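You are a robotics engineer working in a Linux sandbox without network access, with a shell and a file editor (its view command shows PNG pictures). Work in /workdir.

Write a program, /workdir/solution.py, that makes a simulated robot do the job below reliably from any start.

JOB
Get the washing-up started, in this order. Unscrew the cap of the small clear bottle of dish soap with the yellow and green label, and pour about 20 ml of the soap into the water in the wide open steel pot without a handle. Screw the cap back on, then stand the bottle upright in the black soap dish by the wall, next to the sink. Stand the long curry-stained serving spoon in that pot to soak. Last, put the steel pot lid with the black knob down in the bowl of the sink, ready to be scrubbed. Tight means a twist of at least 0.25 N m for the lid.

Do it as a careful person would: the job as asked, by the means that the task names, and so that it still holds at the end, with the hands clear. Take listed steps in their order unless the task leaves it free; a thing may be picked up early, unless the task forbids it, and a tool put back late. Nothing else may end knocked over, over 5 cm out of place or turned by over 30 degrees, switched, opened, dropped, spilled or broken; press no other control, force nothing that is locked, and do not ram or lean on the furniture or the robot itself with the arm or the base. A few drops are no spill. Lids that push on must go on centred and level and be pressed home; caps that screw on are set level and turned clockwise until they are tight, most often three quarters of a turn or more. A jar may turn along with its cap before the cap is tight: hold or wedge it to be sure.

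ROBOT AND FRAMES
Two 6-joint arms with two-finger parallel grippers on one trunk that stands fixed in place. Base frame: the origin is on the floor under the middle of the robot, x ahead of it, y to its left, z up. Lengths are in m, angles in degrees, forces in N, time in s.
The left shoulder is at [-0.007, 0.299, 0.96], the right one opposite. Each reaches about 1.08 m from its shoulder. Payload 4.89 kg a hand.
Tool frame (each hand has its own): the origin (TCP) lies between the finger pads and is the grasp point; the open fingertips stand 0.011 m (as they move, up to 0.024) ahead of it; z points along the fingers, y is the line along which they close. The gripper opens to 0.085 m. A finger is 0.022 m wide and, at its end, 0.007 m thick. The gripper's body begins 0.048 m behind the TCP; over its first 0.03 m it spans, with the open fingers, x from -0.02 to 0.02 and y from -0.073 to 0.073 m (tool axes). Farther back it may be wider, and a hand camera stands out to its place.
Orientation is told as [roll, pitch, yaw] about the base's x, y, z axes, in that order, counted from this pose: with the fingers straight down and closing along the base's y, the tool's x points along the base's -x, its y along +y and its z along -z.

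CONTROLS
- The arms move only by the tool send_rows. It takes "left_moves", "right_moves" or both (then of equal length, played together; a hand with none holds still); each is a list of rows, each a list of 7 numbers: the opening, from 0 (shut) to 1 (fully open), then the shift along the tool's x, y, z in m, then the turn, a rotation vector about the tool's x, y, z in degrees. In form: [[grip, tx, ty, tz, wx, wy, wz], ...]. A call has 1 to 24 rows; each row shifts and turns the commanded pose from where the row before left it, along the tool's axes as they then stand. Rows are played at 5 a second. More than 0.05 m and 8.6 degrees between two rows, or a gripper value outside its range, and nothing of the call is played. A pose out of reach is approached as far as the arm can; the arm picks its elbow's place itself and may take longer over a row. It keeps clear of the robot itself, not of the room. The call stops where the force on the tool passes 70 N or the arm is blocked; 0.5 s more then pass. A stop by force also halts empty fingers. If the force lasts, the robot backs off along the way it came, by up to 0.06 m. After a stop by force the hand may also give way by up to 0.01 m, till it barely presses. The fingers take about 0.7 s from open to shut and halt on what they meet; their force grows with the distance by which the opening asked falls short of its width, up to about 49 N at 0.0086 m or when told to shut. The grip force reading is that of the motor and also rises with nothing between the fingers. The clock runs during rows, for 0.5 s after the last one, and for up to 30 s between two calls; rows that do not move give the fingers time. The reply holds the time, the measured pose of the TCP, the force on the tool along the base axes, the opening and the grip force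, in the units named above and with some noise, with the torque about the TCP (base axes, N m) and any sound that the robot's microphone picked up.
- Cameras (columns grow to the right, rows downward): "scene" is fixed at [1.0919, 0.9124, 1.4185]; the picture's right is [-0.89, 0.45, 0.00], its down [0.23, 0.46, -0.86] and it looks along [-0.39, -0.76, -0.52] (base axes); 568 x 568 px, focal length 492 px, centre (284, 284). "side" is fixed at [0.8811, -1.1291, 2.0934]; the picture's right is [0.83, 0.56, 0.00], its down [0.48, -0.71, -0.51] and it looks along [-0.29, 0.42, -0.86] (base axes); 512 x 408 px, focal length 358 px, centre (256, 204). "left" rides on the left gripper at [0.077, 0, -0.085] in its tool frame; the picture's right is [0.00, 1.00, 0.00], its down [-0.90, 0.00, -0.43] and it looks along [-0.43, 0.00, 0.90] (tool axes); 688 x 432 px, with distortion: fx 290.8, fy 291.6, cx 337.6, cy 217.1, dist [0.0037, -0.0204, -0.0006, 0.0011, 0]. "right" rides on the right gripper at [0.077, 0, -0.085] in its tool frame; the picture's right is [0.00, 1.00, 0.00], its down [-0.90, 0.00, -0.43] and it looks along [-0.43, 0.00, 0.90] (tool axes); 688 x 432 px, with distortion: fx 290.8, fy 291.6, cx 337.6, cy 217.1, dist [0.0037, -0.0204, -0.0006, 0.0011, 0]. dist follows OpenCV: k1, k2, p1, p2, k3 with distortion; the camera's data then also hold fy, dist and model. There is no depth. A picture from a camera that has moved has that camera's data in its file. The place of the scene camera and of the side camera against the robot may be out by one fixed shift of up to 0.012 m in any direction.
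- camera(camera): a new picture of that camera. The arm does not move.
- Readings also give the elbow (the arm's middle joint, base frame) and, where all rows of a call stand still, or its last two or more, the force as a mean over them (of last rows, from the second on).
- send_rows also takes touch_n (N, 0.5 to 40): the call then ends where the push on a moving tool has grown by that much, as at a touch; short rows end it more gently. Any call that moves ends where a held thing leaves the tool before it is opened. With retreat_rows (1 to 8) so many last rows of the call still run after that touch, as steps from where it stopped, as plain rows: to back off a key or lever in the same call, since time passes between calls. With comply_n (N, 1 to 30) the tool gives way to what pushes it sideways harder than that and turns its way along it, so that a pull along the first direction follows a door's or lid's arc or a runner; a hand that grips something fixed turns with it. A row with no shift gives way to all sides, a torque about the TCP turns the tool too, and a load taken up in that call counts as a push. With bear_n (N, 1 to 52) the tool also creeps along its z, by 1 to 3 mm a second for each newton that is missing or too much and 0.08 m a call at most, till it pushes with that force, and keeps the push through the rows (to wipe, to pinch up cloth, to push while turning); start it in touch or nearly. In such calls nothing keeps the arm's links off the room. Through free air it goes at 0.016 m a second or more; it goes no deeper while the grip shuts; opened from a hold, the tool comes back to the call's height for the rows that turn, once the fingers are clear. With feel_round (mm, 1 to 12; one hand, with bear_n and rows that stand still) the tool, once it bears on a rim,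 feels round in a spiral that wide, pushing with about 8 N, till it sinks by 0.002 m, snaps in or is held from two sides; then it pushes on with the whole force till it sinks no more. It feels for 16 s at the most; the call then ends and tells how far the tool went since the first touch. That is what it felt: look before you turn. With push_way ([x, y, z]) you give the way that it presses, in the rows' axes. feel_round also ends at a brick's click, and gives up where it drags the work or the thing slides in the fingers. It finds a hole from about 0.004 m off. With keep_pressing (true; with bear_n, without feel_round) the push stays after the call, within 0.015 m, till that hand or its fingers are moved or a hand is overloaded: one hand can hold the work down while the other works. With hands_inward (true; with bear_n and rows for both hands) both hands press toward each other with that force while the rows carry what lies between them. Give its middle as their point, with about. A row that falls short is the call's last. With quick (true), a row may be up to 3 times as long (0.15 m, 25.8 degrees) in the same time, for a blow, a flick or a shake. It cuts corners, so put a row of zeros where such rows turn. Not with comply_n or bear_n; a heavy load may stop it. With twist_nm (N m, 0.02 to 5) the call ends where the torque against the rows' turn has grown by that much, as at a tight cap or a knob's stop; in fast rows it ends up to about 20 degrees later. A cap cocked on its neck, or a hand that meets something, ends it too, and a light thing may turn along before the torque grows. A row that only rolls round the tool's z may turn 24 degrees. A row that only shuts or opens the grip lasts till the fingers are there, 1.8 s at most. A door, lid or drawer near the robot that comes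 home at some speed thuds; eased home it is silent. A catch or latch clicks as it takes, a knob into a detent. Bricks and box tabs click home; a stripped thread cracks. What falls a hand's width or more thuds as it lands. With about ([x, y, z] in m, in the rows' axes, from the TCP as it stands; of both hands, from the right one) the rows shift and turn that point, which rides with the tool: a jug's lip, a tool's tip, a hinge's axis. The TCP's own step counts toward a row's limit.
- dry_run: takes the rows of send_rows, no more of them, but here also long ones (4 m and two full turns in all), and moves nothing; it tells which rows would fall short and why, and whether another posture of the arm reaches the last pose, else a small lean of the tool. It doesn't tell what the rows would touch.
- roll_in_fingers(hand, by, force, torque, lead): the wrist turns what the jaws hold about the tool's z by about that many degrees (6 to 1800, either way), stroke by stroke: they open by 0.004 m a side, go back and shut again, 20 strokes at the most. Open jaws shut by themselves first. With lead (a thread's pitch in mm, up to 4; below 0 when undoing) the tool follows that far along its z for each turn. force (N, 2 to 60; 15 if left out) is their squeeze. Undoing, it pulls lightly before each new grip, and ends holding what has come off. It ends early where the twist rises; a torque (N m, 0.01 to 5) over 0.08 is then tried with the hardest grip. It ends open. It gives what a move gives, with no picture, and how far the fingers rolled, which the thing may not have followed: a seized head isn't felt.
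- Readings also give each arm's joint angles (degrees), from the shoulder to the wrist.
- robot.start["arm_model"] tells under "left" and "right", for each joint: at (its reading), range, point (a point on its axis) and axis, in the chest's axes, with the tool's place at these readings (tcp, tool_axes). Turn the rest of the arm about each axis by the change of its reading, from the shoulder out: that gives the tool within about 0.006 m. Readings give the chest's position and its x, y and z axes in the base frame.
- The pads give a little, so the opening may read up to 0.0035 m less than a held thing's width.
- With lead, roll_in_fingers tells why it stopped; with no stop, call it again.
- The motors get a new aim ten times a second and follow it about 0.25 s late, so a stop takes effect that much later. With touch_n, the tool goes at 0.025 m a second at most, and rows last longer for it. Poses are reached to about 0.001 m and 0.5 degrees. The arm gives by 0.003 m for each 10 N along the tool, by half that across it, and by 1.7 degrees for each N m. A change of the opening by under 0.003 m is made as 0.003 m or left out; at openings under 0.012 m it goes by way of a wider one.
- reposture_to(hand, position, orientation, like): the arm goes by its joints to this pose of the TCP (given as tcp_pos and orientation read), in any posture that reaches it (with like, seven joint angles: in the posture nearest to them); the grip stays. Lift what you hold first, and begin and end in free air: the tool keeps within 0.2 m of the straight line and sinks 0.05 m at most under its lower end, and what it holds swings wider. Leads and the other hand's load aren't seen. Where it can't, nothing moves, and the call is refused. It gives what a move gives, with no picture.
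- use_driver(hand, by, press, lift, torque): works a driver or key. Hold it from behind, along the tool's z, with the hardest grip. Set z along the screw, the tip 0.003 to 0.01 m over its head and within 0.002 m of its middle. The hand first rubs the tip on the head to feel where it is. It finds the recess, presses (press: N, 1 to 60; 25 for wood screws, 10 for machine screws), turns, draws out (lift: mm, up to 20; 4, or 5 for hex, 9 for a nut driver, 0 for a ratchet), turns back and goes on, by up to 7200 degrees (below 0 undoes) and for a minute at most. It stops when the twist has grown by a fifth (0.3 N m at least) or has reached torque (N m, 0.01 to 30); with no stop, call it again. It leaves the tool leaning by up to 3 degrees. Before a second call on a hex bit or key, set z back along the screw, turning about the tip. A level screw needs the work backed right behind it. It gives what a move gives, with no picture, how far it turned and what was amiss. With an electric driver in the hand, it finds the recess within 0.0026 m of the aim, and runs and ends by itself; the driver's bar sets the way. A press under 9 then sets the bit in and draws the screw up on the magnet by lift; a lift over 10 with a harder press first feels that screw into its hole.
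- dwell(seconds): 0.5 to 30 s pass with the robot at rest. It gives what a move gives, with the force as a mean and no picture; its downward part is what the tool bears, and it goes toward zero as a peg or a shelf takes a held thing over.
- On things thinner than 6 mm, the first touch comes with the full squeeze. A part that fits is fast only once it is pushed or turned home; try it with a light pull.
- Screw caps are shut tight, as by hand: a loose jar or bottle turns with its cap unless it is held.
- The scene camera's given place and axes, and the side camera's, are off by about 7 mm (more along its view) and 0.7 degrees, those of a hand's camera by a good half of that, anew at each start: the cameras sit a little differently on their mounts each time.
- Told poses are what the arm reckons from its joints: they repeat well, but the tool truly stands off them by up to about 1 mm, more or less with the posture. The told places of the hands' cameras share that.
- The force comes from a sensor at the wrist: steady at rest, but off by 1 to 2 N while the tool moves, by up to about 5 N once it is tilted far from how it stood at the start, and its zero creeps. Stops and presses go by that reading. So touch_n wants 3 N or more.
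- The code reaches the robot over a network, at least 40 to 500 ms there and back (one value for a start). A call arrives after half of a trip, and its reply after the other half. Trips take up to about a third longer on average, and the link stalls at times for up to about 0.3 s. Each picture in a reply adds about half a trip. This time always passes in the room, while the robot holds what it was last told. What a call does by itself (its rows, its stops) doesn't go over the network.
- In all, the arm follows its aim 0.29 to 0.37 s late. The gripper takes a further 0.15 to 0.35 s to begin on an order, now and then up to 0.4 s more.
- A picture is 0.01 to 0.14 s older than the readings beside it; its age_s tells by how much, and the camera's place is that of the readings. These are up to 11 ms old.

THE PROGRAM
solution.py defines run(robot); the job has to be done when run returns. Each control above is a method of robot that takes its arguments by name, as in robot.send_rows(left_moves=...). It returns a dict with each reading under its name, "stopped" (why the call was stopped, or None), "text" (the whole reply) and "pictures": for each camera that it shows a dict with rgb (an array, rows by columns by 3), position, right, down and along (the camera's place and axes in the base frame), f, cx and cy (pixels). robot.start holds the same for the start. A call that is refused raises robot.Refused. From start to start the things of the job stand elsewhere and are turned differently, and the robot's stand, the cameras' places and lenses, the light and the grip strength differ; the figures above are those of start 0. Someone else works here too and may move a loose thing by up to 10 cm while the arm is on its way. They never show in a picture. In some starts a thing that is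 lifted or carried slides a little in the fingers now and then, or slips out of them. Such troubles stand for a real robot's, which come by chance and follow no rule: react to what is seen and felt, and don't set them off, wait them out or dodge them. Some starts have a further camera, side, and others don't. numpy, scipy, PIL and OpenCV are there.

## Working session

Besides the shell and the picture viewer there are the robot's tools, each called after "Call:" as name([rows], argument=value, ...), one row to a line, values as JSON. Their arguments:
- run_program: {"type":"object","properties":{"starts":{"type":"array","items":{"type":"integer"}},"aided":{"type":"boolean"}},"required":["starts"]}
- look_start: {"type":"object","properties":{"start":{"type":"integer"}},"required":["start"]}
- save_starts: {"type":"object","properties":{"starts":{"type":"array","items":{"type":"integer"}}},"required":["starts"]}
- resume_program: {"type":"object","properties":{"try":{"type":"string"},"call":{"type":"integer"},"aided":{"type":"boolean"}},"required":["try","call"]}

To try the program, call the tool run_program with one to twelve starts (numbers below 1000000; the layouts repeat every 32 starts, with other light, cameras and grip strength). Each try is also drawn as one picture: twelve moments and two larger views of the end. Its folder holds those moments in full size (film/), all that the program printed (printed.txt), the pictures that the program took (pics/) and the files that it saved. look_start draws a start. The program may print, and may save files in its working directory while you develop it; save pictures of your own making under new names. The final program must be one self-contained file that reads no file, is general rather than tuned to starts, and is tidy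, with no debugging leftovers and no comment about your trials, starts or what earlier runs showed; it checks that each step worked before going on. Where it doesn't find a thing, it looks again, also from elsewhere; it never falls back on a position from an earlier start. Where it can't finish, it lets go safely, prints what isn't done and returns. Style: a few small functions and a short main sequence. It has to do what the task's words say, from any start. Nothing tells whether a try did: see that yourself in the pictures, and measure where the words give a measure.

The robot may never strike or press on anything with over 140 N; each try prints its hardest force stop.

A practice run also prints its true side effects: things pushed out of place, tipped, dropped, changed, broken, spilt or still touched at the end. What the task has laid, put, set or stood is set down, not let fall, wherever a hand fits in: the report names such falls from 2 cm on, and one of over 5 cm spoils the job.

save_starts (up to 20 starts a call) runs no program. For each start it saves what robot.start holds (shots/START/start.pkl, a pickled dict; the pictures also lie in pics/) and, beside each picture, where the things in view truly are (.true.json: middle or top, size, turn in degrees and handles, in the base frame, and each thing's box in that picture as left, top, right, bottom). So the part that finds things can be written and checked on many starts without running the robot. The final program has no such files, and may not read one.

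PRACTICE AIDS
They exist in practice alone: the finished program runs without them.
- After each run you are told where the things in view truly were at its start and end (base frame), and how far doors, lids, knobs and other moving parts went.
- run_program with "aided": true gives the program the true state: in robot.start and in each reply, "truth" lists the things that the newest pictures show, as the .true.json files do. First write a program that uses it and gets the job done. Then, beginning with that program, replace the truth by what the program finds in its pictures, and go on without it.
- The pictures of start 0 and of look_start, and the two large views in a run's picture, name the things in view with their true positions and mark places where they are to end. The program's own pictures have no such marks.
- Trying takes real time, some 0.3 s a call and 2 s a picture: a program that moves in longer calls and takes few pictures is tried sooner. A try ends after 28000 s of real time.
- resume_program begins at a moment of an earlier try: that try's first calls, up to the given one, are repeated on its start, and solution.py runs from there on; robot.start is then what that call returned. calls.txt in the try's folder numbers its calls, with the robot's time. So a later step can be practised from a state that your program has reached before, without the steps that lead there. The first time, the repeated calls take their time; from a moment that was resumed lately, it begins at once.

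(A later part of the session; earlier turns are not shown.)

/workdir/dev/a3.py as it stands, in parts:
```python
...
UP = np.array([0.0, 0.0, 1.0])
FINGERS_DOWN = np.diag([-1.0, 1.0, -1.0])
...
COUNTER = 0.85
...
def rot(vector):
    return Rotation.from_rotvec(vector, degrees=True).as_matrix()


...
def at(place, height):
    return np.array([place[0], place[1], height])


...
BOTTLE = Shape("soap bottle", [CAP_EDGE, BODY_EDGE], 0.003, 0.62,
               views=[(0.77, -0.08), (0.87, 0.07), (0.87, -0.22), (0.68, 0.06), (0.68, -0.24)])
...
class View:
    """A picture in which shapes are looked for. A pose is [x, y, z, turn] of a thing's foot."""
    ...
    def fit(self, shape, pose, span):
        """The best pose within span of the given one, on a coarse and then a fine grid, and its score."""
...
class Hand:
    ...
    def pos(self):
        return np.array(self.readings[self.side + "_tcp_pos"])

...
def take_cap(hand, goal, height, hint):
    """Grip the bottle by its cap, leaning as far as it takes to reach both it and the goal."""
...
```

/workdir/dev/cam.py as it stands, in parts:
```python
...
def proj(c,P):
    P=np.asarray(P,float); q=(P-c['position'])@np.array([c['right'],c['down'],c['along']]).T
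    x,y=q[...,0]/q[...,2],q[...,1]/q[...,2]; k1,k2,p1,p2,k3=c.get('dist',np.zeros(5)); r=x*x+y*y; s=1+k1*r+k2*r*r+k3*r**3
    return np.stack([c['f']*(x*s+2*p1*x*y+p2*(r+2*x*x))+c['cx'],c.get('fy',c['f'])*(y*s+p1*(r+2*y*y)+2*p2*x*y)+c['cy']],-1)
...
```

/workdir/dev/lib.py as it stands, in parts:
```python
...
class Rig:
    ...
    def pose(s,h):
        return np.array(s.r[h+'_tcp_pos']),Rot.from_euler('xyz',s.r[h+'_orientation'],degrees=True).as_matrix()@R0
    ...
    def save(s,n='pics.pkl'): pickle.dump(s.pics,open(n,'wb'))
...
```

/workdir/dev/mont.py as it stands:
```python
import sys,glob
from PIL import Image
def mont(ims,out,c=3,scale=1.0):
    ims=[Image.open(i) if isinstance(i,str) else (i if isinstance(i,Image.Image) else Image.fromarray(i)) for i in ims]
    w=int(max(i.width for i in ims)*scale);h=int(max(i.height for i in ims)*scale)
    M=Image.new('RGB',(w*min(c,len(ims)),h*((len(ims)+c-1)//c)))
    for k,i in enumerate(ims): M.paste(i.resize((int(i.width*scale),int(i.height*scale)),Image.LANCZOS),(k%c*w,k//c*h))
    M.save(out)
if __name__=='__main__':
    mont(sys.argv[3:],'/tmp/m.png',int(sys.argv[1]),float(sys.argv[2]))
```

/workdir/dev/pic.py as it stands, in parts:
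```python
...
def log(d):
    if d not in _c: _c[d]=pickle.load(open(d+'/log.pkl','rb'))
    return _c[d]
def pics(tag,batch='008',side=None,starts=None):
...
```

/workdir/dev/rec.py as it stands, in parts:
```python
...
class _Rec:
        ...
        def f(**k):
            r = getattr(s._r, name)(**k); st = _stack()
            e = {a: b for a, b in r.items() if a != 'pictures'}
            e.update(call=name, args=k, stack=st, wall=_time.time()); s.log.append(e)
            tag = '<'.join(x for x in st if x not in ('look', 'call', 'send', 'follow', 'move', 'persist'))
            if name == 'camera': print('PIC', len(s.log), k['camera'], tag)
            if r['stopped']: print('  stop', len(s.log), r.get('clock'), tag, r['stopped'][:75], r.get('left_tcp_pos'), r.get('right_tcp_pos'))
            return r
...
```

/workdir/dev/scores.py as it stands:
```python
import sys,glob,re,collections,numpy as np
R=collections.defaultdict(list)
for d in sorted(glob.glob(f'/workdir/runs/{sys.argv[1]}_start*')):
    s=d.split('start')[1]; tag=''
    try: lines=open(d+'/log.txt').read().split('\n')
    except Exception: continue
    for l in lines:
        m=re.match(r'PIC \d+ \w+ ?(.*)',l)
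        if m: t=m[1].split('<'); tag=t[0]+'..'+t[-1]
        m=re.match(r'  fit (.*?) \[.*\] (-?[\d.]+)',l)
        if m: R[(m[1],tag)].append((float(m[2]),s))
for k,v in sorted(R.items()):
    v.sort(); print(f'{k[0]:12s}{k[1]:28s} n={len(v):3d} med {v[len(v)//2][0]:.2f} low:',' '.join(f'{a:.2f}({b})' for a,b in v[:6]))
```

Call:
run_program(starts=[4,6,8,11,16,18,19,20,21,22,23,26], aided=true)

```text
start 4: the program ran to its end; ended at 490 s after 200 calls; force stops 0; side effects: none; picture: runs/010_start4/film.png
truly, at the start (base frame, m): dish soap bottle middle [0.7, -0.068, 0.93], turned 162.0 degrees; rice pot middle [0.756, 0.15, 0.902], turned -146.0 degrees; black soap dish top [0.554, -1.334, 0.854], turned 180.0 degrees; serving spoon middle [0.743, 0.508, 0.861], turned 110.0 degrees; rice pot top [0.756, 0.15, 0.854], turned -146.0 degrees; pot lid middle [0.697, -0.915, 0.878], turned 164.0 degrees; lid middle [0.7, -0.068, 1.002], turned 162.0 degrees
truly, at the end (base frame, m): dish soap bottle middle [0.497, -1.323, 0.934], turned -83.0 degrees; rice pot middle [0.756, 0.15, 0.902], turned -146.0 degrees; black soap dish top [0.554, -1.334, 0.854], turned 180.0 degrees; serving spoon middle [0.779, 0.096, 0.93], turned 116.0 degrees; rice pot top [0.756, 0.15, 0.854], turned -146.0 degrees; pot lid middle [0.697, -0.915, 0.878], turned 164.0 degrees; sink top [0.14, -1.15, 0.68], turned 180.0 degrees
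truly, parts that move: spray bottle trigger turns from 0 (shut) to 20 (open) degrees: -0 at the start, -0 to -0 on the way, -0 at the end; kettle switch turns from 0 (shut) to 14 (open) degrees: 0 at the start, 0 to 0 on the way, 0 at the end; dial turns from 0 (shut) to 355 (open) degrees: 0 at the start, 0 to 0 on the way, 0 at the end; left tap handle turns from 0 (shut) to 90 (open) degrees: 0 at the start, 0 to 0 on the way, 0 at the end; sink wall socket switch turns from -7 (shut) to 7 (open) degrees: -7 at the start, -7 to -7 on the way, -7 at the end; tap spout turns from 0 (shut) to -75 (open) degrees: 0 at the start, 0 to 0 on the way, 0 at the end; right tap handle turns from 0 (shut) to 90 (open) degrees: 0 at the start, 0 to 0 on the way, 0 at the end; hob front left knob turns from 0 (shut) to 160 (open) degrees: 0 at the start, 0 to 0 on the way, 0 at the end
!F 41.2 105.3 3 10.1
!F 31.1 108.0 3 7.6
!F 23.5 102.7 12 3.8
!W 21.4
!Trouble('the sink could not be found or taken') in ['persist', 'sink_lid', 'sightings']

start 6: the program ran to its end; ended at 277 s after 103 calls; force stops 0; side effects: dish soap tipped; dish soap is still touched; dish soap/cap is still touched; picture: runs/010_start6/film.png
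truly, at the start (base frame, m): dish soap bottle middle [0.654, -0.001, 0.93], turned -71.0 degrees; rice pot middle [0.831, 0.17, 0.902], turned -1.0 degrees; black soap dish top [0.555, -1.234, 0.854], turned 180.0 degrees; serving spoon middle [0.716, 0.474, 0.861], turned 121.0 degrees; rice pot top [0.831, 0.17, 0.854], turned -1.0 degrees; pot lid middle [0.659, -0.913, 0.878], turned 101.0 degrees; sink top [0.14, -1.05, 0.68], turned -180.0 degrees; lid middle [0.654, -0.001, 1.002], turned -71.0 degrees
truly, at the end (base frame, m): dish soap bottle middle [0.974, 0.071, 1.087], turned 7.0 degrees; rice pot middle [0.831, 0.17, 0.902], turned -1.0 degrees; black soap dish top [0.555, -1.234, 0.854], turned 180.0 degrees; serving spoon middle [0.716, 0.474, 0.861], turned 121.0 degrees; rice pot top [0.831, 0.17, 0.854], turned -1.0 degrees; pot lid middle [0.659, -0.913, 0.878], turned 101.0 degrees; sink top [0.14, -1.05, 0.68], turned -180.0 degrees; lid middle [0.671, -0.398, 1.212], turned -143.0 degrees; tea tumbler middle [1.025, -0.025, 0.901], turned -180.0 degrees; dishwash paste tub middle [1.008, 0.095, 0.868], turned -180.0 degrees; curd bowl middle [0.925, -0.095, 0.872], turned -180.0 degrees; sink plug middle [1.085, 0.245, 0.863], turned -180.0 degrees; soap dispenser pump middle [1.25, 0.265, 1.008], slid to -0.0 (shut 0.0, open 0.013); sponge middle [0.955, 0.34, 0.866]; dal bowl middle [0.965, -0.215, 0.872], turned -180.0 degrees; curry plate middle [1.165, -0.15, 0.862], turned 180.0 degrees
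truly, parts that move: spray bottle trigger turns from 0 (shut) to 20 (open) degrees: -0 at the start, -0 to -0 on the way, -0 at the end; soap dispenser pump slides from 0 (shut) to 13 (open) mm: -0 at the start, -0 to -0 on the way, -0 at the end
!F 36.6 107.6 3 13.1
!F 23.5 103.8 3 1.2
!Trouble('the pot is no longer where it was') in ['add_soap', 'dose', 'pour', 'arrive']

start 8: the program ran to its end; ended at 199 s after 84 calls; force stops 0; side effects: dish soap tipped; dish soap is still touched; dish soap/cap is still touched; picture: runs/010_start8/film.png
truly, at the start (base frame, m): dish soap bottle middle [0.678, -0.003, 0.93], turned -38.0 degrees; rice pot middle [0.756, 0.177, 0.902], turned -10.0 degrees; black soap dish top [0.555, -1.284, 0.854], turned 180.0 degrees; serving spoon middle [0.727, 0.546, 0.861], turned -21.0 degrees; rice pot top [0.756, 0.177, 0.854], turned -10.0 degrees; pot lid middle [0.725, -0.882, 0.878], turned 11.0 degrees; sink top [0.14, -1.1, 0.68], turned -180.0 degrees; lid middle [0.678, -0.003, 1.002], turned -38.0 degrees
truly, at the end (base frame, m): dish soap bottle middle [0.9, 0.064, 1.084], turned 4.0 degrees; rice pot middle [0.756, 0.177, 0.902], turned -10.0 degrees; black soap dish top [0.555, -1.284, 0.854], turned 180.0 degrees; serving spoon middle [0.727, 0.546, 0.861], turned -21.0 degrees; rice pot top [0.756, 0.177, 0.854], turned -10.0 degrees; pot lid middle [0.725, -0.882, 0.878], turned 11.0 degrees; sink top [0.14, -1.1, 0.68], turned -180.0 degrees; lid middle [0.672, -0.398, 1.213], turned -107.0 degrees; dishwash paste tub middle [1.008, 0.045, 0.868], turned -180.0 degrees; tea tumbler middle [1.025, -0.075, 0.901], turned -180.0 degrees; curd bowl middle [0.925, -0.145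, 0.872], turned -180.0 degrees; sponge middle [0.955, 0.29, 0.866]; sink plug middle [1.085, 0.195, 0.863], turned -180.0 degrees; spray bottle trigger middle [1.188, 0.3, 1.075], turned to -0.0 degrees (shut 0.0, open 20.0); soap dispenser pump middle [1.25, 0.215, 1.008], slid to -0.0 (shut 0.0, open 0.013); dal bowl middle [0.965, -0.265, 0.872], turned -180.0 degrees
truly, parts that move: spray bottle trigger turns from 0 (shut) to 20 (open) degrees: -0 at the start, -0 to -0 on the way, -0 at the end; soap dispenser pump slides from 0 (shut) to 13 (open) mm: -0 at the start, -0 to -0 on the way, -0 at the end
!F 38.4 110.1 3 15.5
!Trouble('the pot is no longer where it was') in ['add_soap', 'dose', 'pour', 'arrive']

start 11: the program ran to its end; ended at 218 s after 82 calls; force stops 0; side effects: dish soap tipped; dish soap is still touched; dish soap/cap is still touched; picture: runs/010_start11/film.png
truly, at the start (base frame, m): dish soap bottle middle [0.676, 0.046, 0.93], turned 93.0 degrees; rice pot middle [0.8, 0.2, 0.902], turned 180.0 degrees; black soap dish top [0.554, -1.234, 0.854], turned 180.0 degrees; serving spoon middle [0.709, 0.443, 0.861], turned 175.0 degrees; rice pot top [0.8, 0.2, 0.854], turned 180.0 degrees; pot lid middle [0.582, -0.897, 0.878], turned -66.0 degrees; lid middle [0.676, 0.046, 1.002], turned 93.0 degrees
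truly, at the end (base frame, m): dish soap bottle middle [0.89, 0.156, 1.085], turned 7.0 degrees; rice pot middle [0.8, 0.2, 0.902], turned 180.0 degrees; black soap dish top [0.554, -1.234, 0.854], turned 180.0 degrees; serving spoon middle [0.709, 0.443, 0.861], turned 175.0 degrees; rice pot top [0.8, 0.2, 0.854], turned 180.0 degrees; pot lid middle [0.582, -0.897, 0.878], turned -66.0 degrees; lid middle [0.67, -0.399, 1.212], turned -164.0 degrees; dishwash paste tub middle [1.008, 0.095, 0.868], turned 180.0 degrees; sponge middle [0.955, 0.34, 0.866]; tea tumbler middle [1.025, -0.025, 0.901], turned 180.0 degrees; sink plug middle [1.085, 0.245, 0.863], turned 180.0 degrees; curd bowl middle [0.925, -0.095, 0.872], turned 180.0 degrees; spray bottle trigger middle [1.188, 0.35, 1.075], turned to -0.0 degrees (shut 0.0, open 20.0); soap dispenser pump middle [1.25, 0.264, 1.008], slid to -0.0 (shut 0.0, open 0.013); spray bottle middle [1.225, 0.35, 0.985], turned 0.0 degrees; soap dispenser middle [1.25, 0.254, 0.918], turned -90.0 degrees
truly, parts that move: spray bottle trigger turns from 0 (shut) to 20 (open) degrees: -0 at the start, -0 to -0 on the way, -0 at the end; soap dispenser pump slides from 0 (shut) to 13 (open) mm: -0 at the start, -0 to -0 on the way, -0 at the end
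!F 41.1 105.3 12 22.7
!Trouble('the pot is no longer where it was') in ['add_soap', 'dose', 'pour', 'arrive']

start 16: the program ran to its end; ended at 495 s after 217 calls; force stops 0; side effects: curry spoon is still touched; picture: runs/010_start16/film.png
truly, at the start (base frame, m): dish soap bottle middle [0.677, -0.098, 0.93], turned -168.0 degrees; rice pot middle [0.72, 0.116, 0.902], turned 147.0 degrees; black soap dish top [0.554, -1.284, 0.854], turned 180.0 degrees; serving spoon middle [0.74, 0.509, 0.861], turned 177.0 degrees; rice pot top [0.72, 0.116, 0.854], turned 147.0 degrees; pot lid middle [0.644, -0.936, 0.878], turned 29.0 degrees; sink top [0.14, -1.1, 0.68], turned 180.0 degrees; lid middle [0.677, -0.098, 1.002], turned -168.0 degrees
truly, at the end (base frame, m): dish soap bottle middle [0.497, -1.277, 0.934], turned -83.0 degrees; rice pot middle [0.72, 0.116, 0.902], turned 148.0 degrees; black soap dish top [0.554, -1.284, 0.854], turned 180.0 degrees; serving spoon middle [0.732, 0.055, 0.954], turned 122.0 degrees; pot lid middle [0.644, -0.936, 0.878], turned 29.0 degrees; lid middle [0.497, -1.277, 1.007], turned -78.0 degrees; dishwash paste tub middle [1.008, 0.045, 0.868], turned 180.0 degrees; left tap handle middle [0.21, -1.281, 1.093], turned to 0.0 degrees (shut 0.0, open 90.0); curd bowl middle [0.925, -0.145, 0.872], turned 180.0 degrees; hand grater middle [0.609, -1.392, 1.32], turned 180.0 degrees; sponge middle [0.955, 0.29, 0.866]; tea tumbler middle [1.025, -0.075, 0.901], turned 180.0 degrees; tap spout middle [0.139, -1.282, 1.223], turned to 0.0 degrees (shut 0.0, open -75.0); black soap dish middle [0.547, -1.283, 0.875], turned 180.0 degrees; sink plug middle [1.085, 0.195, 0.863], turned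 180.0 degrees; scrub pad middle [0.589, -1.291, 0.86]
truly, parts that move: left tap handle turns from 0 (shut) to 90 (open) degrees: 0 at the start, 0 to 0 on the way, 0 at the end; sink wall socket switch turns from -7 (shut) to 7 (open) degrees: -7 at the start, -7 to -7 on the way, -7 at the end; tap spout turns from 0 (shut) to -75 (open) degrees: 0 at the start, 0 to 0 on the way, 0 at the end; right tap handle turns from 0 (shut) to 90 (open) degrees: 0 at the start, 0 to 0 on the way, 0 at the end; dial turns from 0 (shut) to 355 (open) degrees: 0 at the start, 0 to 0 on the way, 0 at the end; hob front left knob turns from 0 (shut) to 160 (open) degrees: 0 at the start, 0 to 0 on the way, 0 at the end; kettle switch turns from 0 (shut) to 14 (open) degrees: 0 at the start, 0 to 0 on the way, 0 at the end
!F 33.0 110.4 3 14.4
!F 18.5 99.6 12 1.3
!F 17.2 102.2 12 2.8
!W 18.6
!Trouble("something is in the way of the left hand's load") in ['persist', 'soak_spoon', 'set_down']

start 18: the program ran to its end; ended at 42 s after 25 calls; force stops 0; side effects: dish soap/cap is still touched; picture: runs/010_start18/film.png
truly, at the start (base frame, m): dish soap bottle middle [0.817, 0.055, 0.93], turned -48.0 degrees; rice pot middle [0.712, 0.239, 0.902], turned -161.0 degrees; black soap dish top [0.555, -1.184, 0.854], turned 180.0 degrees; serving spoon middle [0.695, 0.596, 0.861], turned 33.0 degrees; rice pot top [0.712, 0.239, 0.854], turned -161.0 degrees; pot lid middle [0.695, -0.916, 0.878], turned -168.0 degrees; sink top [0.14, -1.0, 0.68], turned -180.0 degrees
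truly, at the end (base frame, m): dish soap bottle middle [0.725, -0.281, 0.931], turned -70.0 degrees; rice pot middle [0.712, 0.239, 0.902], turned -161.0 degrees; black soap dish top [0.555, -1.184, 0.854], turned 180.0 degrees; serving spoon middle [0.695, 0.596, 0.861], turned 33.0 degrees; rice pot top [0.712, 0.239, 0.854], turned -161.0 degrees; pot lid middle [0.695, -0.916, 0.878], turned -168.0 degrees; sink top [0.14, -1.0, 0.68], turned -180.0 degrees; lid middle [0.725, -0.283, 1.003], turned -70.0 degrees; dal bowl middle [0.965, -0.165, 0.872], turned -180.0 degrees; curd bowl middle [0.925, -0.045, 0.872], turned -180.0 degrees
!Trouble('the left hand cannot reach [ 0.6  -0.28  1.06]') in ['add_soap', 'persist', 'square_up', 'follow']

start 19: the program ran to its end; ended at 545 s after 214 calls; force stops 0; side effects: none; picture: runs/010_start19/film.png
truly, at the start (base frame, m): dish soap bottle middle [0.628, -0.007, 0.93], turned -165.0 degrees; rice pot middle [0.8, 0.1, 0.902], turned 180.0 degrees; black soap dish top [0.554, -1.334, 0.854], turned 180.0 degrees; serving spoon middle [0.79, 0.371, 0.861], turned 68.0 degrees; rice pot top [0.8, 0.1, 0.854], turned 180.0 degrees; pot lid middle [0.555, -1.057, 0.878], turned 73.0 degrees; lid middle [0.628, -0.007, 1.002], turned -165.0 degrees
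truly, at the end (base frame, m): dish soap bottle middle [0.492, -1.327, 0.934], turned -84.0 degrees; rice pot middle [0.8, 0.1, 0.902], turned 180.0 degrees; black soap dish top [0.554, -1.334, 0.854], turned 180.0 degrees; serving spoon middle [0.815, 0.04, 0.931], turned 112.0 degrees; rice pot top [0.8, 0.1, 0.854], turned 180.0 degrees; pot lid middle [0.138, -1.138, 0.708], turned 39.0 degrees; left tap handle middle [0.21, -1.331, 1.093], turned to 0.0 degrees (shut 0.0, open 90.0); tap spout middle [0.139, -1.332, 1.223], turned to 0.0 degrees (shut 0.0, open -75.0); lid middle [0.492, -1.327, 1.007], turned -83.0 degrees
truly, parts that move: spray bottle trigger turns from 0 (shut) to 20 (open) degrees: -0 at the start, -0 to -0 on the way, -0 at the end; kettle switch turns from 0 (shut) to 14 (open) degrees: 0 at the start, 0 to 0 on the way, 0 at the end; soap dispenser pump slides from 0 (shut) to 13 (open) mm: -0 at the start, -0 to -0 on the way, -0 at the end; left tap handle turns from 0 (shut) to 90 (open) degrees: 0 at the start, 0 to 0 on the way, 0 at the end; sink wall socket switch turns from -7 (shut) to 7 (open) degrees: -7 at the start, -7 to -7 on the way, -7 at the end; tap spout turns from 0 (shut) to -75 (open) degrees: 0 at the start, 0 to 0 on the way, 0 at the end; right tap handle turns from 0 (shut) to 90 (open) degrees: 0 at the start, 0 to 0 on the way, 0 at the end; dial turns from 0 (shut) to 355 (open) degrees: 0 at the start, 0 to 0 on the way, 0 at the end
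!F 45.9 103.7 12 22.5
!F 23.3 104.2 12 4.7
!F 18.6 106.1 3 0.4
!W 27.7

start 20: the program ran to its end; ended at 564 s after 214 calls; force stops 0; side effects: none; picture: runs/010_start20/film.png
truly, at the start (base frame, m): dish soap bottle middle [0.656, -0.106, 0.93], turned -23.0 degrees; rice pot middle [0.728, 0.083, 0.902], turned -97.0 degrees; black soap dish top [0.555, -1.334, 0.854], turned 180.0 degrees; serving spoon middle [0.714, 0.465, 0.861], turned -112.0 degrees; rice pot top [0.728, 0.083, 0.854], turned -97.0 degrees; pot lid middle [0.519, -0.931, 0.878], turned -97.0 degrees; lid middle [0.656, -0.106, 1.002], turned -23.0 degrees
truly, at the end (base frame, m): dish soap bottle middle [0.498, -1.327, 0.934], turned -83.0 degrees; rice pot middle [0.728, 0.083, 0.902], turned -97.0 degrees; black soap dish top [0.555, -1.334, 0.854], turned 180.0 degrees; serving spoon middle [0.774, 0.118, 0.93], turned -143.0 degrees; rice pot top [0.728, 0.083, 0.854], turned -97.0 degrees; pot lid middle [0.135, -1.134, 0.708], turned -132.0 degrees; left tap handle middle [0.211, -1.331, 1.093], turned to 0.0 degrees (shut 0.0, open 90.0); right tap handle middle [0.069, -1.331, 1.093], turned to 0.0 degrees (shut 0.0, open 90.0); tap spout middle [0.14, -1.332, 1.223], turned to 0.0 degrees (shut 0.0, open -75.0); lid middle [0.498, -1.327, 1.007], turned -116.0 degrees
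truly, parts that move: spray bottle trigger turns from 0 (shut) to 20 (open) degrees: -0 at the start, -0 to -0 on the way, -0 at the end; soap dispenser pump slides from 0 (shut) to 13 (open) mm: -0 at the start, -0 to -0 on the way, -0 at the end; left tap handle turns from 0 (shut) to 90 (open) degrees: 0 at the start, 0 to 0 on the way, 0 at the end; sink wall socket switch turns from -7 (shut) to 7 (open) degrees: -7 at the start, -7 to -7 on the way, -7 at the end; tap spout turns from 0 (shut) to -75 (open) degrees: 0 at the start, 0 to 0 on the way, 0 at the end; right tap handle turns from 0 (shut) to 90 (open) degrees: 0 at the start, 0 to 0 on the way, 0 at the end; dial turns from 0 (shut) to 355 (open) degrees: 0 at the start, 0 to 0 on the way, 0 at the end; hob front left knob turns from 0 (shut) to 160 (open) degrees: 0 at the start, 0 to 0 on the way, 0 at the end
!F 38.6 101.1 12 11.4
!F 27.2 109.1 3 6.3
!F 20.9 104.0 12 5.3
!W 23.1

start 21: the program ran to its end; ended at 228 s after 79 calls; force stops 0; side effects: dish soap tipped; dish soap is still touched; dish soap/cap is still touched; picture: runs/010_start21/film.png
truly, at the start (base frame, m): dish soap bottle middle [0.82, -0.114, 0.93], turned 58.0 degrees; rice pot middle [0.746, 0.092, 0.902], turned -104.0 degrees; black soap dish top [0.554, -1.284, 0.854], turned 180.0 degrees; serving spoon middle [0.681, 0.466, 0.861], turned -113.0 degrees; rice pot top [0.746, 0.092, 0.854], turned -104.0 degrees; pot lid middle [0.51, -1.014, 0.878], turned -102.0 degrees
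truly, at the end (base frame, m): dish soap bottle middle [0.907, -0.242, 1.054], turned 4.0 degrees; rice pot middle [0.746, 0.092, 0.902], turned -104.0 degrees; black soap dish top [0.554, -1.284, 0.854], turned 180.0 degrees; serving spoon middle [0.681, 0.466, 0.861], turned -113.0 degrees; rice pot top [0.746, 0.092, 0.854], turned -104.0 degrees; pot lid middle [0.51, -1.014, 0.878], turned -102.0 degrees; lid middle [0.673, -0.397, 1.211], turned 175.0 degrees; dal bowl middle [0.965, -0.265, 0.872], turned 180.0 degrees; curd bowl middle [0.925, -0.145, 0.872], turned 180.0 degrees; tea tumbler middle [1.025, -0.075, 0.901], turned 180.0 degrees; curry plate middle [1.165, -0.2, 0.862], turned 180.0 degrees; dishwash paste tub middle [1.008, 0.045, 0.868], turned 180.0 degrees
!F 46.3 108.0 3 18.9
!Trouble('the left hand cannot reach [ 0.94 -0.29  1.07]') in ['add_soap', 'dose', 'pour', 'arrive', 'move', 'follow']

start 22: the program ran to its end; ended at 204 s after 80 calls; force stops 0; side effects: dish soap tipped; dish soap is still touched; dish soap/cap is still touched; picture: runs/010_start22/film.png
truly, at the start (base frame, m): dish soap bottle middle [0.68, -0.032, 0.93], turned 12.0 degrees; rice pot middle [0.766, 0.175, 0.902], turned 25.0 degrees; black soap dish top [0.554, -1.234, 0.854], turned 180.0 degrees; serving spoon middle [0.772, 0.545, 0.861], turned 104.0 degrees; pot lid middle [0.658, -0.831, 0.878], turned 176.0 degrees; sink top [0.14, -1.05, 0.68], turned 180.0 degrees
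truly, at the end (base frame, m): dish soap bottle middle [0.946, -0.132, 1.084], turned 10.0 degrees; rice pot middle [0.766, 0.175, 0.902], turned 25.0 degrees; black soap dish top [0.554, -1.234, 0.854], turned 180.0 degrees; serving spoon middle [0.772, 0.545, 0.861], turned 104.0 degrees; pot lid middle [0.658, -0.831, 0.878], turned 176.0 degrees; sink top [0.14, -1.05, 0.68], turned 180.0 degrees; lid middle [0.672, -0.398, 1.212], turned -57.0 degrees; curd bowl middle [0.925, -0.095, 0.872], turned 180.0 degrees; tea tumbler middle [1.025, -0.025, 0.901], turned 180.0 degrees; dal bowl middle [0.965, -0.215, 0.872], turned 180.0 degrees; dishwash paste tub middle [1.008, 0.095, 0.868], turned 180.0 degrees; curry plate middle [1.165, -0.15, 0.862], turned 180.0 degrees
!F 40.3 113.0 3 21.5
!Trouble('the pot is no longer where it was') in ['add_soap', 'dose', 'pour', 'arrive']

start 23: the program ran to its end; ended at 536 s after 223 calls; force stops 0; side effects: none; picture: runs/010_start23/film.png
truly, at the start (base frame, m): dish soap bottle middle [0.727, -0.135, 0.93], turned -24.0 degrees; rice pot middle [0.719, 0.05, 0.902], turned 87.0 degrees; black soap dish top [0.554, -1.334, 0.854], turned 180.0 degrees; serving spoon middle [0.698, 0.263, 0.861], turned -176.0 degrees; rice pot top [0.719, 0.05, 0.854], turned 87.0 degrees; pot lid middle [0.597, -1.088, 0.878], turned 1.0 degrees; sink top [0.14, -1.15, 0.68], turned 180.0 degrees
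truly, at the end (base frame, m): dish soap bottle middle [0.498, -1.329, 0.934], turned -84.0 degrees; rice pot middle [0.719, 0.05, 0.902], turned 87.0 degrees; black soap dish top [0.554, -1.334, 0.854], turned 180.0 degrees; serving spoon middle [0.754, 0.079, 0.926], turned -144.0 degrees; rice pot top [0.719, 0.05, 0.854], turned 87.0 degrees; pot lid middle [0.122, -1.139, 0.708], turned -42.0 degrees; sink top [0.14, -1.15, 0.68], turned 180.0 degrees; left tap handle middle [0.21, -1.331, 1.093], turned to 0.0 degrees (shut 0.0, open 90.0); tap spout middle [0.139, -1.332, 1.223], turned to 0.0 degrees (shut 0.0, open -75.0); right tap handle middle [0.068, -1.331, 1.093], turned to 0.0 degrees (shut 0.0, open 90.0); lid middle [0.498, -1.329, 1.007], turned -109.0 degrees
truly, parts that move: left tap handle turns from 0 (shut) to 90 (open) degrees: 0 at the start, 0 to 0 on the way, 0 at the end; sink wall socket switch turns from -7 (shut) to 7 (open) degrees: -7 at the start, -7 to -7 on the way, -7 at the end; tap spout turns from 0 (shut) to -75 (open) degrees: 0 at the start, 0 to 0 on the way, 0 at the end; right tap handle turns from 0 (shut) to 90 (open) degrees: 0 at the start, 0 to 0 on the way, 0 at the end; dial turns from 0 (shut) to 355 (open) degrees: 0 at the start, 0 to 0 on the way, 0 at the end; stop cock knob turns from 0 (shut) to 180 (open) degrees: 180 at the start, 180 to 180 on the way, 180 at the end
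!F 38.7 101.7 12 13.5
!F 25.2 103.2 12 8.9
!F 16.3 102.6 12 2.9
!W 25.3

start 26: the program ran to its end; ended at 541 s after 206 calls; force stops 0; side effects: none; picture: runs/010_start26/film.png
truly, at the start (base frame, m): dish soap bottle middle [0.832, -0.033, 0.93], turned 100.0 degrees; rice pot middle [0.864, 0.135, 0.902], turned 81.0 degrees; black soap dish top [0.605, -1.234, 0.854], turned 180.0 degrees; serving spoon middle [0.818, 0.504, 0.861], turned 100.0 degrees; pot lid middle [0.563, -0.922, 0.878], turned -19.0 degrees; sink top [0.19, -1.05, 0.68], turned -180.0 degrees
truly, at the end (base frame, m): dish soap bottle middle [0.544, -1.228, 0.934], turned -81.0 degrees; rice pot middle [0.864, 0.135, 0.902], turned 81.0 degrees; black soap dish top [0.605, -1.234, 0.854], turned 180.0 degrees; serving spoon middle [0.882, 0.082, 0.929], turned 115.0 degrees; rice pot top [0.864, 0.135, 0.854], turned 81.0 degrees; pot lid middle [0.192, -1.036, 0.708], turned -56.0 degrees; sink top [0.19, -1.05, 0.68], turned -180.0 degrees; left tap handle middle [0.261, -1.231, 1.093], turned to 0.0 degrees (shut 0.0, open 90.0); tap spout middle [0.19, -1.232, 1.223], turned to 0.0 degrees (shut 0.0, open -75.0); right tap handle middle [0.119, -1.231, 1.093], turned to 0.0 degrees (shut 0.0, open 90.0); lid middle [0.544, -1.228, 1.007], turned -167.0 degrees
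truly, parts that move: left tap handle turns from 0 (shut) to 90 (open) degrees: 0 at the start, 0 to 0 on the way, 0 at the end; tap spout turns from 0 (shut) to -75 (open) degrees: 0 at the start, 0 to 0 on the way, 0 at the end; right tap handle turns from 0 (shut) to 90 (open) degrees: 0 at the start, 0 to 0 on the way, 0 at the end; sink wall socket switch turns from -7 (shut) to 7 (open) degrees: -7 at the start, -7 to -7 on the way, -7 at the end; dial turns from 0 (shut) to 355 (open) degrees: 0 at the start, 0 to 0 on the way, 0 at the end; kettle switch turns from 0 (shut) to 14 (open) degrees: 0 at the start, 0 to 0 on the way, 0 at the end; hob front left knob turns from 0 (shut) to 160 (open) degrees: 0 at the start, 0 to 0 on the way, 0 at the end; stop cock knob turns from 0 (shut) to 180 (open) degrees: 180 at the start, 180 to 180 on the way, 180 at the end
!F 36.2 106.2 3 10.1
!F 26.0 104.2 3 1.8
!F 24.3 111.1 3 7.7
!W 19.6
```

```bash
cd /workdir/dev; grep -h '^!W' ../runs/010_*/log.txt; grep -h -A1 'sink_lid' ../runs/010_start4/log.txt | grep fit; python3 scores.py 010 | grep -i 'sink \|pot  '; cat > /tmp/a.py <<'E'
import sys; sys.path.insert(0,'/workdir/dev')
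from pic import *
def show(s,n):
    L=log('/workdir/runs/010_start%d'%s)
    for e in L[-n:]:
        t=[(x['centre'],x['yaw'],x['tilt']) for x in e.get('truth',[]) if x['name']=='serving spoon' and s==16]
        print(e['stack'][2:5], e.get('left_tcp_pos'), e.get('left_orientation'), e.get('left_width'),e.get('left_wrist_force'),e.get('left_joint angles') if s==18 else t)
    print([l for l in L[-1]['text'].split('\n') if 'reach' in l or 'stop' in l])
show(18,3); print(log('/workdir/runs/010_start18')[-1]['right_joint angles'],log('/workdir/runs/010_start18')[-1]['right_orientation']); show(16,9)
a=pics('sightings<sink_lid','010',starts=[4]); b=pics('arrive<soak_spoon','010',starts=[16])
mont([a[0]['rgb'],a[1]['rgb'],b[0]['rgb']]+sorted(glob.glob('/workdir/runs/010_start18/film/*'))[-1:],'/tmp/m.png',2,.85)
E
python3 /tmp/a.py
```

```text
!W 18.6 [-2.3, -2.3, -2.28, -2.26] [-2.53, -2.5, -2.52, -2.55]
!W 27.7 [-5.52, -5.52, -5.54, -5.51] [-5.1, -5.09, -5.12, -5.13]
!W 23.1 [0.86, 0.86, 0.83, 0.81] [0.44, 0.46, 0.46, 0.43]
!W 25.3 [-1.96, -1.99, -2.03, -2.05] [-1.49, -1.49, -1.51, -1.49]
!W 19.6 [-1.12, -1.12, -1.12, -1.1] [-1.04, -1.03, -1.0, -0.99]
!W 21.4 [-0.16, -0.16, -0.18, -0.14] [-0.21, -0.21, -0.19, -0.2]
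  fit sink [ 0.1391 -1.0278  0.85    0.    ] 0.36 LOW
  fit sink [ 0.1347 -1.0892  0.85    0.    ] 0.39 LOW
  fit sink [ 0.1375 -1.0268  0.85    0.    ] 0.3 LOW
  fit sink [ 0.1388 -1.0285  0.85    0.    ] 0.37 LOW
  fit sink [ 0.1346 -1.0895  0.85    0.    ] 0.39 LOW
  fit sink [ 0.1372 -1.025   0.85    0.    ] 0.26 LOW
pot         arrive..add_soap             n= 52 med 0.37 low: 0.25(11) 0.26(11) 0.27(8) 0.28(11) 0.28(6) 0.29(11)
pot         arrive..soak_spoon           n=  6 med 0.54 low: 0.46(4) 0.50(26) 0.52(19) 0.54(20) 0.54(23) 0.57(16)
pot         locate..add_soap             n= 12 med 0.89 low: 0.75(18) 0.80(6) 0.82(21) 0.83(26) 0.84(19) 0.86(22)
pot         locate..soak_spoon           n=  6 med 0.90 low: 0.81(19) 0.85(26) 0.89(16) 0.90(23) 0.91(4) 0.92(20)
pot         sightings..add_soap          n= 12 med 0.86 low: 0.66(18) 0.74(19) 0.76(26) 0.77(23) 0.78(16) 0.79(21)
pot         sightings..soak_spoon        n=  6 med 0.77 low: 0.74(19) 0.74(26) 0.76(23) 0.77(16) 0.87(4) 0.91(20)
sink        sightings..sink_lid          n= 10 med 0.39 low: 0.26(4) 0.30(4) 0.36(4) 0.37(4) 0.39(4) 0.39(4)
['follow', 'move', 'lower'] [0.5504, 0.5003, 1.1995] [0.1, 0.1, -0.1] 0.0851 [0.4, -0.7, 0.2] [-24.9, -1.2, 0.0, 82.9, 81.6, 90.1, -25.0]
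['follow', 'move', 'lower'] [0.5504, 0.5003, 1.1995] [0.1, 0.1, -0.1] 0.0851 [0.4, -0.7, 0.1] [-24.9, -1.2, 0.0, 82.9, 81.6, 90.1, -25.0]
['follow', 'square_up', 'persist'] [0.5904, -0.234, 1.076] [-0.7, -57.3, 0.8] 0.0843 [-3.0, 6.9, 4.3] [52.9, 41.2, 0.0, 69.9, 154.3, 132.1, 36.0]
['left hand out of reach, approached as far as the arm can: row 20 (row 20: the arm would meet the other arm; short by 0.007 m and 0.0 degrees)']
[-0.4, 17.4, 0.0, 95.3, 128.4, 88.3, -2.3] [1.0, -15.7, 2.0]
['grip', 'take', 'soak_spoon'] [0.7271, 0.5184, 0.8768] [0.1, 0.2, 177.4] 0.0096 [0.2, 0.2, 0.1] [([0.741, 0.516, 0.861], 179.0, 17)]
['follow', 'move', 'lift'] [0.7279, 0.5179, 1.0566] [0.1, 0.2, 177.4] 0.0096 [-0.4, -0.1, -1.1] [([0.743, 0.515, 1.036], -179.0, 35)]
['follow', 'move', 'arrive'] [0.7287, 0.0783, 1.0687] [0.3, 36.9, 110.7] 0.0024 [0.1, 0.9, 1.6] [([0.732, 0.056, 1.063], 124.0, 98)]
['soak_spoon', 'persist'] None None None None [([0.732, 0.056, 1.063], 124.0, 98)]
['follow', 'move', 'lower'] [0.7292, 0.0778, 0.9689] [0.3, 36.8, 110.8] 0.0024 [-0.5, 0.2, 0.9] [([0.732, 0.056, 0.963], 123.0, 98)]
['follow', 'move', 'lower'] [0.7285, 0.0778, 0.9665] [0.3, 36.8, 110.8] 0.0024 [-1.2, 0.0, 1.6] [([0.732, 0.055, 0.96], 123.0, 98)]
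['follow', 'move', 'lower'] [0.7288, 0.0776, 0.9634] [0.3, 36.8, 110.8] 0.0024 [-0.4, 0.2, 0.4] [([0.732, 0.055, 0.957], 122.0, 97)]
['follow', 'move', 'lower'] [0.729, 0.0776, 0.9604] [0.3, 36.8, 110.8] 0.0024 [-0.9, -0.2, 1.9] [([0.732, 0.055, 0.954], 122.0, 97)]
['follow', 'move', 'lower'] [0.7285, 0.0778, 0.9602] [0.3, 36.7, 110.8] 0.0024 [-0.6, 0.2, 2.3] [([0.732, 0.055, 0.954], 122.0, 97)]
["stopped in row 1 (left hand): the force on the tool changed by as much as was asked; the commanded pose now lies on the row's line, as far along as the tool got"]
```

View /tmp/m.png

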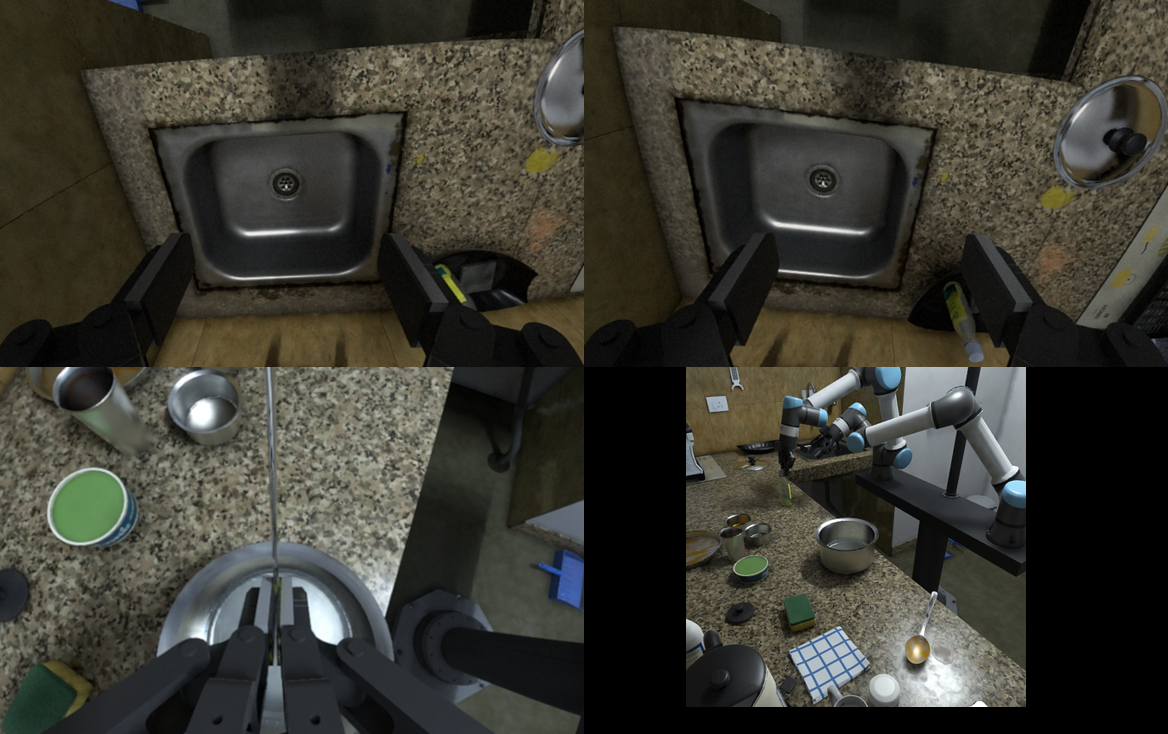

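```bash
cd /workdir/dev; cat > /tmp/a.py <<'E'
import sys; sys.path.insert(0,'/workdir/dev')
from pic import *
L=log('/workdir/runs/010_start18')
for e in L[14:]:
    t=[(x['centre'],x['tilt']) for x in e.get('truth',[]) if x['name'] in('dish soap bottle','lid')]
    print(e['stack'][2:5], e.get('right_tcp_pos'), e.get('right_orientation'), e.get('right_width'),e.get('right_wrist_force'),t)
rows=[]
for d in sorted(glob.glob('/workdir/runs/010_*')):
    L=log(d); F=[l.split() for l in open(d+'/log.txt') if l.startswith('!F')]
    k=0
    for i,e in enumerate(L):
        if e['call']=='send_rows' and e['stack'][:3]==['call','send','pour']:
            a,b=L[i-1],L[i+1]; f=F[k]; k+=1
            rows.append([int(d.split('start')[1]),float(f[1]),float(f[2]),int(f[3]),float(f[4]),100*(b['left_mean force'][2]-a['left_mean force'][2]),e['clock']-a['clock']-0.2*(8+int(f[3]))])
rows=np.array(rows); np.set_printoptions(suppress=True,precision=2); print(rows); np.save('/workdir/dev/flow010.npy',rows)
print(np.polyfit(rows[:,4],rows[:,5],1), (rows[:,4]@rows[:,5])/(rows[:,4]@rows[:,4]))
E
python3 /tmp/a.py
```

```text
['follow', 'move', 'close_in'] [0.8113, 0.0493, 1.0087] [0.1, -15.0, 23.5] 0.0851 [0.1, -0.4, 0.2] [([0.817, 0.055, 0.93], 0), ([0.817, 0.055, 1.002], 0)]
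['take', 'take_cap', 'bring_bottle'] None None None None [([0.817, 0.055, 0.93], 0), ([0.817, 0.055, 1.002], 0)]
['follow', 'move', 'close_in'] [0.8069, 0.0463, 1.0083] [-0.3, -15.3, 23.2] 0.0851 [0.2, 0.0, -0.1] [([0.817, 0.055, 0.93], 0), ([0.817, 0.055, 1.002], 0)]
['follow', 'move', 'take'] [0.806, 0.0467, 1.0082] [-0.1, -14.6, 23.2] 0.0851 [0.6, 0.1, -0.1] [([0.817, 0.055, 0.93], 0), ([0.817, 0.055, 1.002], 0)]
['grip', 'take', 'take_cap'] [0.8062, 0.0467, 1.0083] [-0.1, -14.6, 23.2] 0.029 [-0.1, 0.2, -0.2] [([0.818, 0.053, 0.93], 1), ([0.819, 0.052, 1.003], 1)]
['follow', 'move', 'lift'] [0.806, 0.0469, 1.0682] [-0.1, -14.6, 23.2] 0.0287 [-0.3, -0.2, -1.2] [([0.818, 0.053, 0.99], 1), ([0.819, 0.052, 1.063], 1)]
['follow', 'move', 'bring_bottle'] [0.7113, -0.2806, 1.0668] [0.2, -14.9, 0.6] 0.0287 [0.0, 0.0, -0.7] [([0.725, -0.279, 0.989], 2), ([0.725, -0.281, 1.062], 2)]
['follow', 'move', 'lower'] [0.711, -0.2811, 1.0304] [0.2, -14.9, 0.6] 0.0287 [-0.6, 0.0, -0.3] [([0.725, -0.279, 0.953], 1), ([0.725, -0.281, 1.025], 1)]
['follow', 'move', 'lower'] [0.7112, -0.2806, 1.0082] [0.2, -14.9, 0.6] 0.0287 [-0.5, 0.1, 1.2] [([0.725, -0.279, 0.93], 1), ([0.724, -0.281, 1.003], 1)]
['follow', 'move', 'lower'] [0.7107, -0.2808, 1.0082] [0.2, -14.9, 0.6] 0.0287 [0.1, 0.2, 0.6] [([0.725, -0.279, 0.93], 2), ([0.724, -0.281, 1.003], 1)]
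['follow', 'square_up', 'persist'] [0.7114, -0.2835, 1.008] [1.0, -15.7, 2.0] 0.0287 [0.7, -8.1, -2.3] [([0.726, -0.281, 0.931], 2), ([0.725, -0.283, 1.003], 2)]
[[  11.    41.1  105.3   12.    22.7   -5.     0.9]
 [  16.    33.   110.4    3.    14.4  -81.     0.7]
 [  16.    18.5   99.6   12.     1.3  -28.     0.6]
 [  16.    17.2  102.2   12.     2.8   50.     0.7]
 [  19.    45.9  103.7   12.    22.5   18.     0.7]
 [  19.    23.3  104.2   12.     4.7   -5.     0.8]
 [  19.    18.6  106.1    3.     0.4  -28.     0.7]
 [  20.    38.6  101.1   12.    11.4   19.     0.9]
 [  20.    27.2  109.1    3.     6.3  -17.     0.9]
 [  20.    20.9  104.    12.     5.3  -10.     0.9]
 [  21.    46.3  108.     3.    18.9    0.     1.1]
 [  22.    40.3  113.     3.    21.5  -42.     0.8]
 [  23.    38.7  101.7   12.    13.5  -29.     0.8]
 [  23.    25.2  103.2   12.     8.9   -3.     0.7]
 [  23.    16.3  102.6   12.     2.9   23.     0.6]
 [  26.    36.2  106.2    3.    10.1   -2.     0.8]
 [  26.    26.   104.2    3.     1.8  -41.     0.8]
 [  26.    24.3  111.1    3.     7.7  -30.     0.9]
 [   4.    41.2  105.3    3.    10.1  -77.     0.6]
 [   4.    31.1  108.     3.     7.6 -110.     0.7]
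 [   4.    23.5  102.7   12.     3.8   48.     0.7]
 [   6.    36.6  107.6    3.    13.1    1.     1. ]
 [   6.    23.5  103.8    3.     1.2  -21.     0.9]
 [   8.    38.4  110.1    3.    15.5   -4.     0.8]]
[ -0.24 -13.26] -1.162009818776896
```

```bash
cd /workdir/dev; cat > /tmp/a.py <<'E'
import sys; sys.path.insert(0,'/workdir/dev')
from t8 import *
P=pics('close_in<take<take_cap.*','009')+pics('close_in<take<take_cap.*','010')
R={}
for p in P:
    g=pos(p['T']['dish soap bottle']); s=p['side']; tcp=np.array(p['rd'][s+'_tcp_pos'])
    ax=Rotation.from_euler('xyz',p['rd'][s+'_orientation'],degrees=True).as_matrix()@FINGERS_DOWN
    c,sc=View(p).fit(BOTTLE,[*g[:2]+[.002,.001],COUNTER,0],[.05,.05,0,0])
    f=-at(ax[:,0],0); f/=np.linalg.norm(f); e=(c[:3]-at(g,COUNTER))*1e3
    R.setdefault((p['run'][-11:],p['tag'].split('<')[-1][:3],s,round(g[0],2)),[]).append('%5.1f %5.1f'%(e@f,e@np.cross(UP,f))+(' lean %2.0f'%np.degrees(np.arccos(-ax[2,2])) if tcp[2]<1.015 else ''))
for k,v in R.items(): print(k[0].split('/')[-1],k[1],k[2][0],' | '.join(v))
p=[p for p in P if p['start']==18]
def overlay(p,shape,pose,box,k=3):
    im=p['rgb'][box[1]:box[3],box[0]:box[2]].astype(float); im=cv2.resize(np.clip(im/np.percentile(im,98)*235,0,255).astype('uint8'),None,fx=k,fy=k,interpolation=cv2.INTER_CUBIC)
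    for part in shape.edges:
        for pts,col in zip(part[:2],((255,0,0),(0,0,255))):
            for u,v in proj(p,pts@rot(pose[3]*UP).T+pose[:3]): cv2.circle(im,(int((u-box[0]+.5)*k),int((v-box[1]+.5)*k)),2,col,-1)
    return im
mont([overlay(q,BOTTLE,View(q).fit(BOTTLE,[.81,.05,COUNTER,0],[.05,.05,0,0])[0],(250,60,430,330)) for q in p],'/tmp/m.png',3,.8)
E
python3 /tmp/a.py
```

```text
009_start0 add r   1.4   2.7 |   0.7   2.8 |   1.1   2.9 lean  0
009_start0 sta r  -1.2   0.9 |   0.2   1.0 |   0.1   1.6 lean  0
009_start3 add r   3.5  -4.7 |  -0.2  -3.6 |  -1.4  -4.2 lean  5
009_start3 sta r   3.6  -4.7 |   1.2  -4.7 |  -1.3  -5.3 lean  0
009_start5 add l  -1.4   2.5 |   1.5   2.5 |   3.6   3.1 lean 25
009_start5 add r  -3.3   3.7 |  -4.4   3.5 |  -7.4   3.8 lean  0
009_start5 sta r  -2.8   3.2 |  -4.8   3.1 |  -7.6   2.5 lean  1
009_start6 add r  -0.4   0.5 |  -0.0   0.7 |   1.2   0.2 lean  0
009_start9 add r  -1.2  -4.3 |  -1.5  -3.7 |  -3.4  -2.6 lean  0
009_start9 sta r  -0.7  -4.0 |  -0.8  -4.1 |  -1.6  -4.1 lean  0
009_start12 add r  -0.6  -1.9 |  -1.8  -1.8 |  -3.2  -1.8 lean  0
009_start12 sta r  -0.8  -2.3 |  -2.3  -2.0 |  -3.4  -2.7 lean  0
009_start14 add r  -0.8   0.7 |  -1.2   1.0 |  -1.3   1.6 lean  5
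009_start14 sta r  -1.7  -1.4 |  -0.4  -1.3 |  -1.1  -0.8 lean  0
009_start17 add r  -1.9  -4.5 |  -3.4  -3.9 |  -5.3  -4.5 lean  0
009_start17 sta r  -0.8  -3.9 |  -3.0  -3.7 |  -4.1  -4.8 lean  0
009_start19 add r  -2.0   2.2 |  -3.4   2.6 |  -5.5   2.9 lean  0
009_start19 sta r  -2.7   2.0 |  -4.5   1.8 |  -6.7   1.5 lean  0
009_start23 add r  -0.3   4.4 |  -1.3   4.5 |  -2.5   4.2 lean  0
009_start23 sta r  -0.3   4.8 |  -1.5   4.7 |  -3.2   4.0 lean  0
009_start26 add r  -1.7   3.6 |  -1.7   3.5 |  -4.2   2.6 lean 10
009_start26 sta r  -3.9   1.3 |  -1.6   1.4 |  -1.0   1.8 lean  0
009_start30 add r   2.2   1.6 |   1.7   1.9 |   1.2   1.4 lean  0
009_start30 sta r   2.0   2.1 |   1.5   2.1 |   0.7   1.4 lean  0
010_start4 add r  -1.0  -1.4 |  -0.1  -1.7 |   4.3  -1.0 lean  0
010_start4 sta r  -0.7  -1.0 |   0.0  -0.7 |  -2.1  -0.9 lean  0
010_start6 add r  -0.4   0.4 |   0.1   0.5 |   1.3   0.3 lean  0
010_start8 add r   2.9   0.8 |   1.6   0.9 |  -0.6   0.4 lean  0
010_start11 add r  -0.5   1.8 |   1.8   1.8 |   6.7   1.9 lean  0
010_start16 add r -47.1 -45.9 | -47.1 -45.9 | -47.2 -45.8 | -47.1 -45.9 | -47.5 -45.4 | -47.1 -45.9 | -46.7 -46.3 lean 15 |  -5.1   2.8 |  -7.0   2.5 |  -9.5   2.5 lean  0
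010_start16 sta r  -5.1   2.5 |  -6.5   2.4 |  -9.0   2.1 lean  0
010_start18 add r  -5.9  -3.1 |  -8.2  -3.1 | -12.6  -3.4 lean 15
010_start19 add r  -1.8   2.3 |  -3.7   2.6 |  -6.0   2.9 lean  0
010_start19 sta r  -2.6   2.7 |  -4.5   2.8 |  -6.3   2.7 lean  0
010_start20 add r  -0.8  -3.7 |  -1.0  -3.2 |  -0.7  -3.0 lean  0
010_start20 sta r  -0.3  -3.3 |  -0.4  -3.0 |  -0.4  -3.0 lean  0
010_start21 add r  -6.5   0.7 |  -6.1   0.9 |  -5.4   1.0 lean  0
010_start22 add r   2.6   4.6 |   4.0   4.3 |   8.2   3.8 lean  0
010_start23 add r  -0.4   4.5 |  -1.3   4.4 |  -2.4   4.3 lean  0
010_start23 add r  -0.2   4.1 |  -1.3   4.2 |  -2.4   4.3 lean  0
010_start23 sta r  -0.2   4.8 |  -1.7   4.4 |  -3.1   3.6 lean  0
010_start26 add r  -1.7   3.4 |  -1.5   3.4 |  -4.2   2.7 lean 10
010_start26 sta r  -0.8   3.6 |  -0.6   3.7 |  -0.6   3.6 lean  0
```

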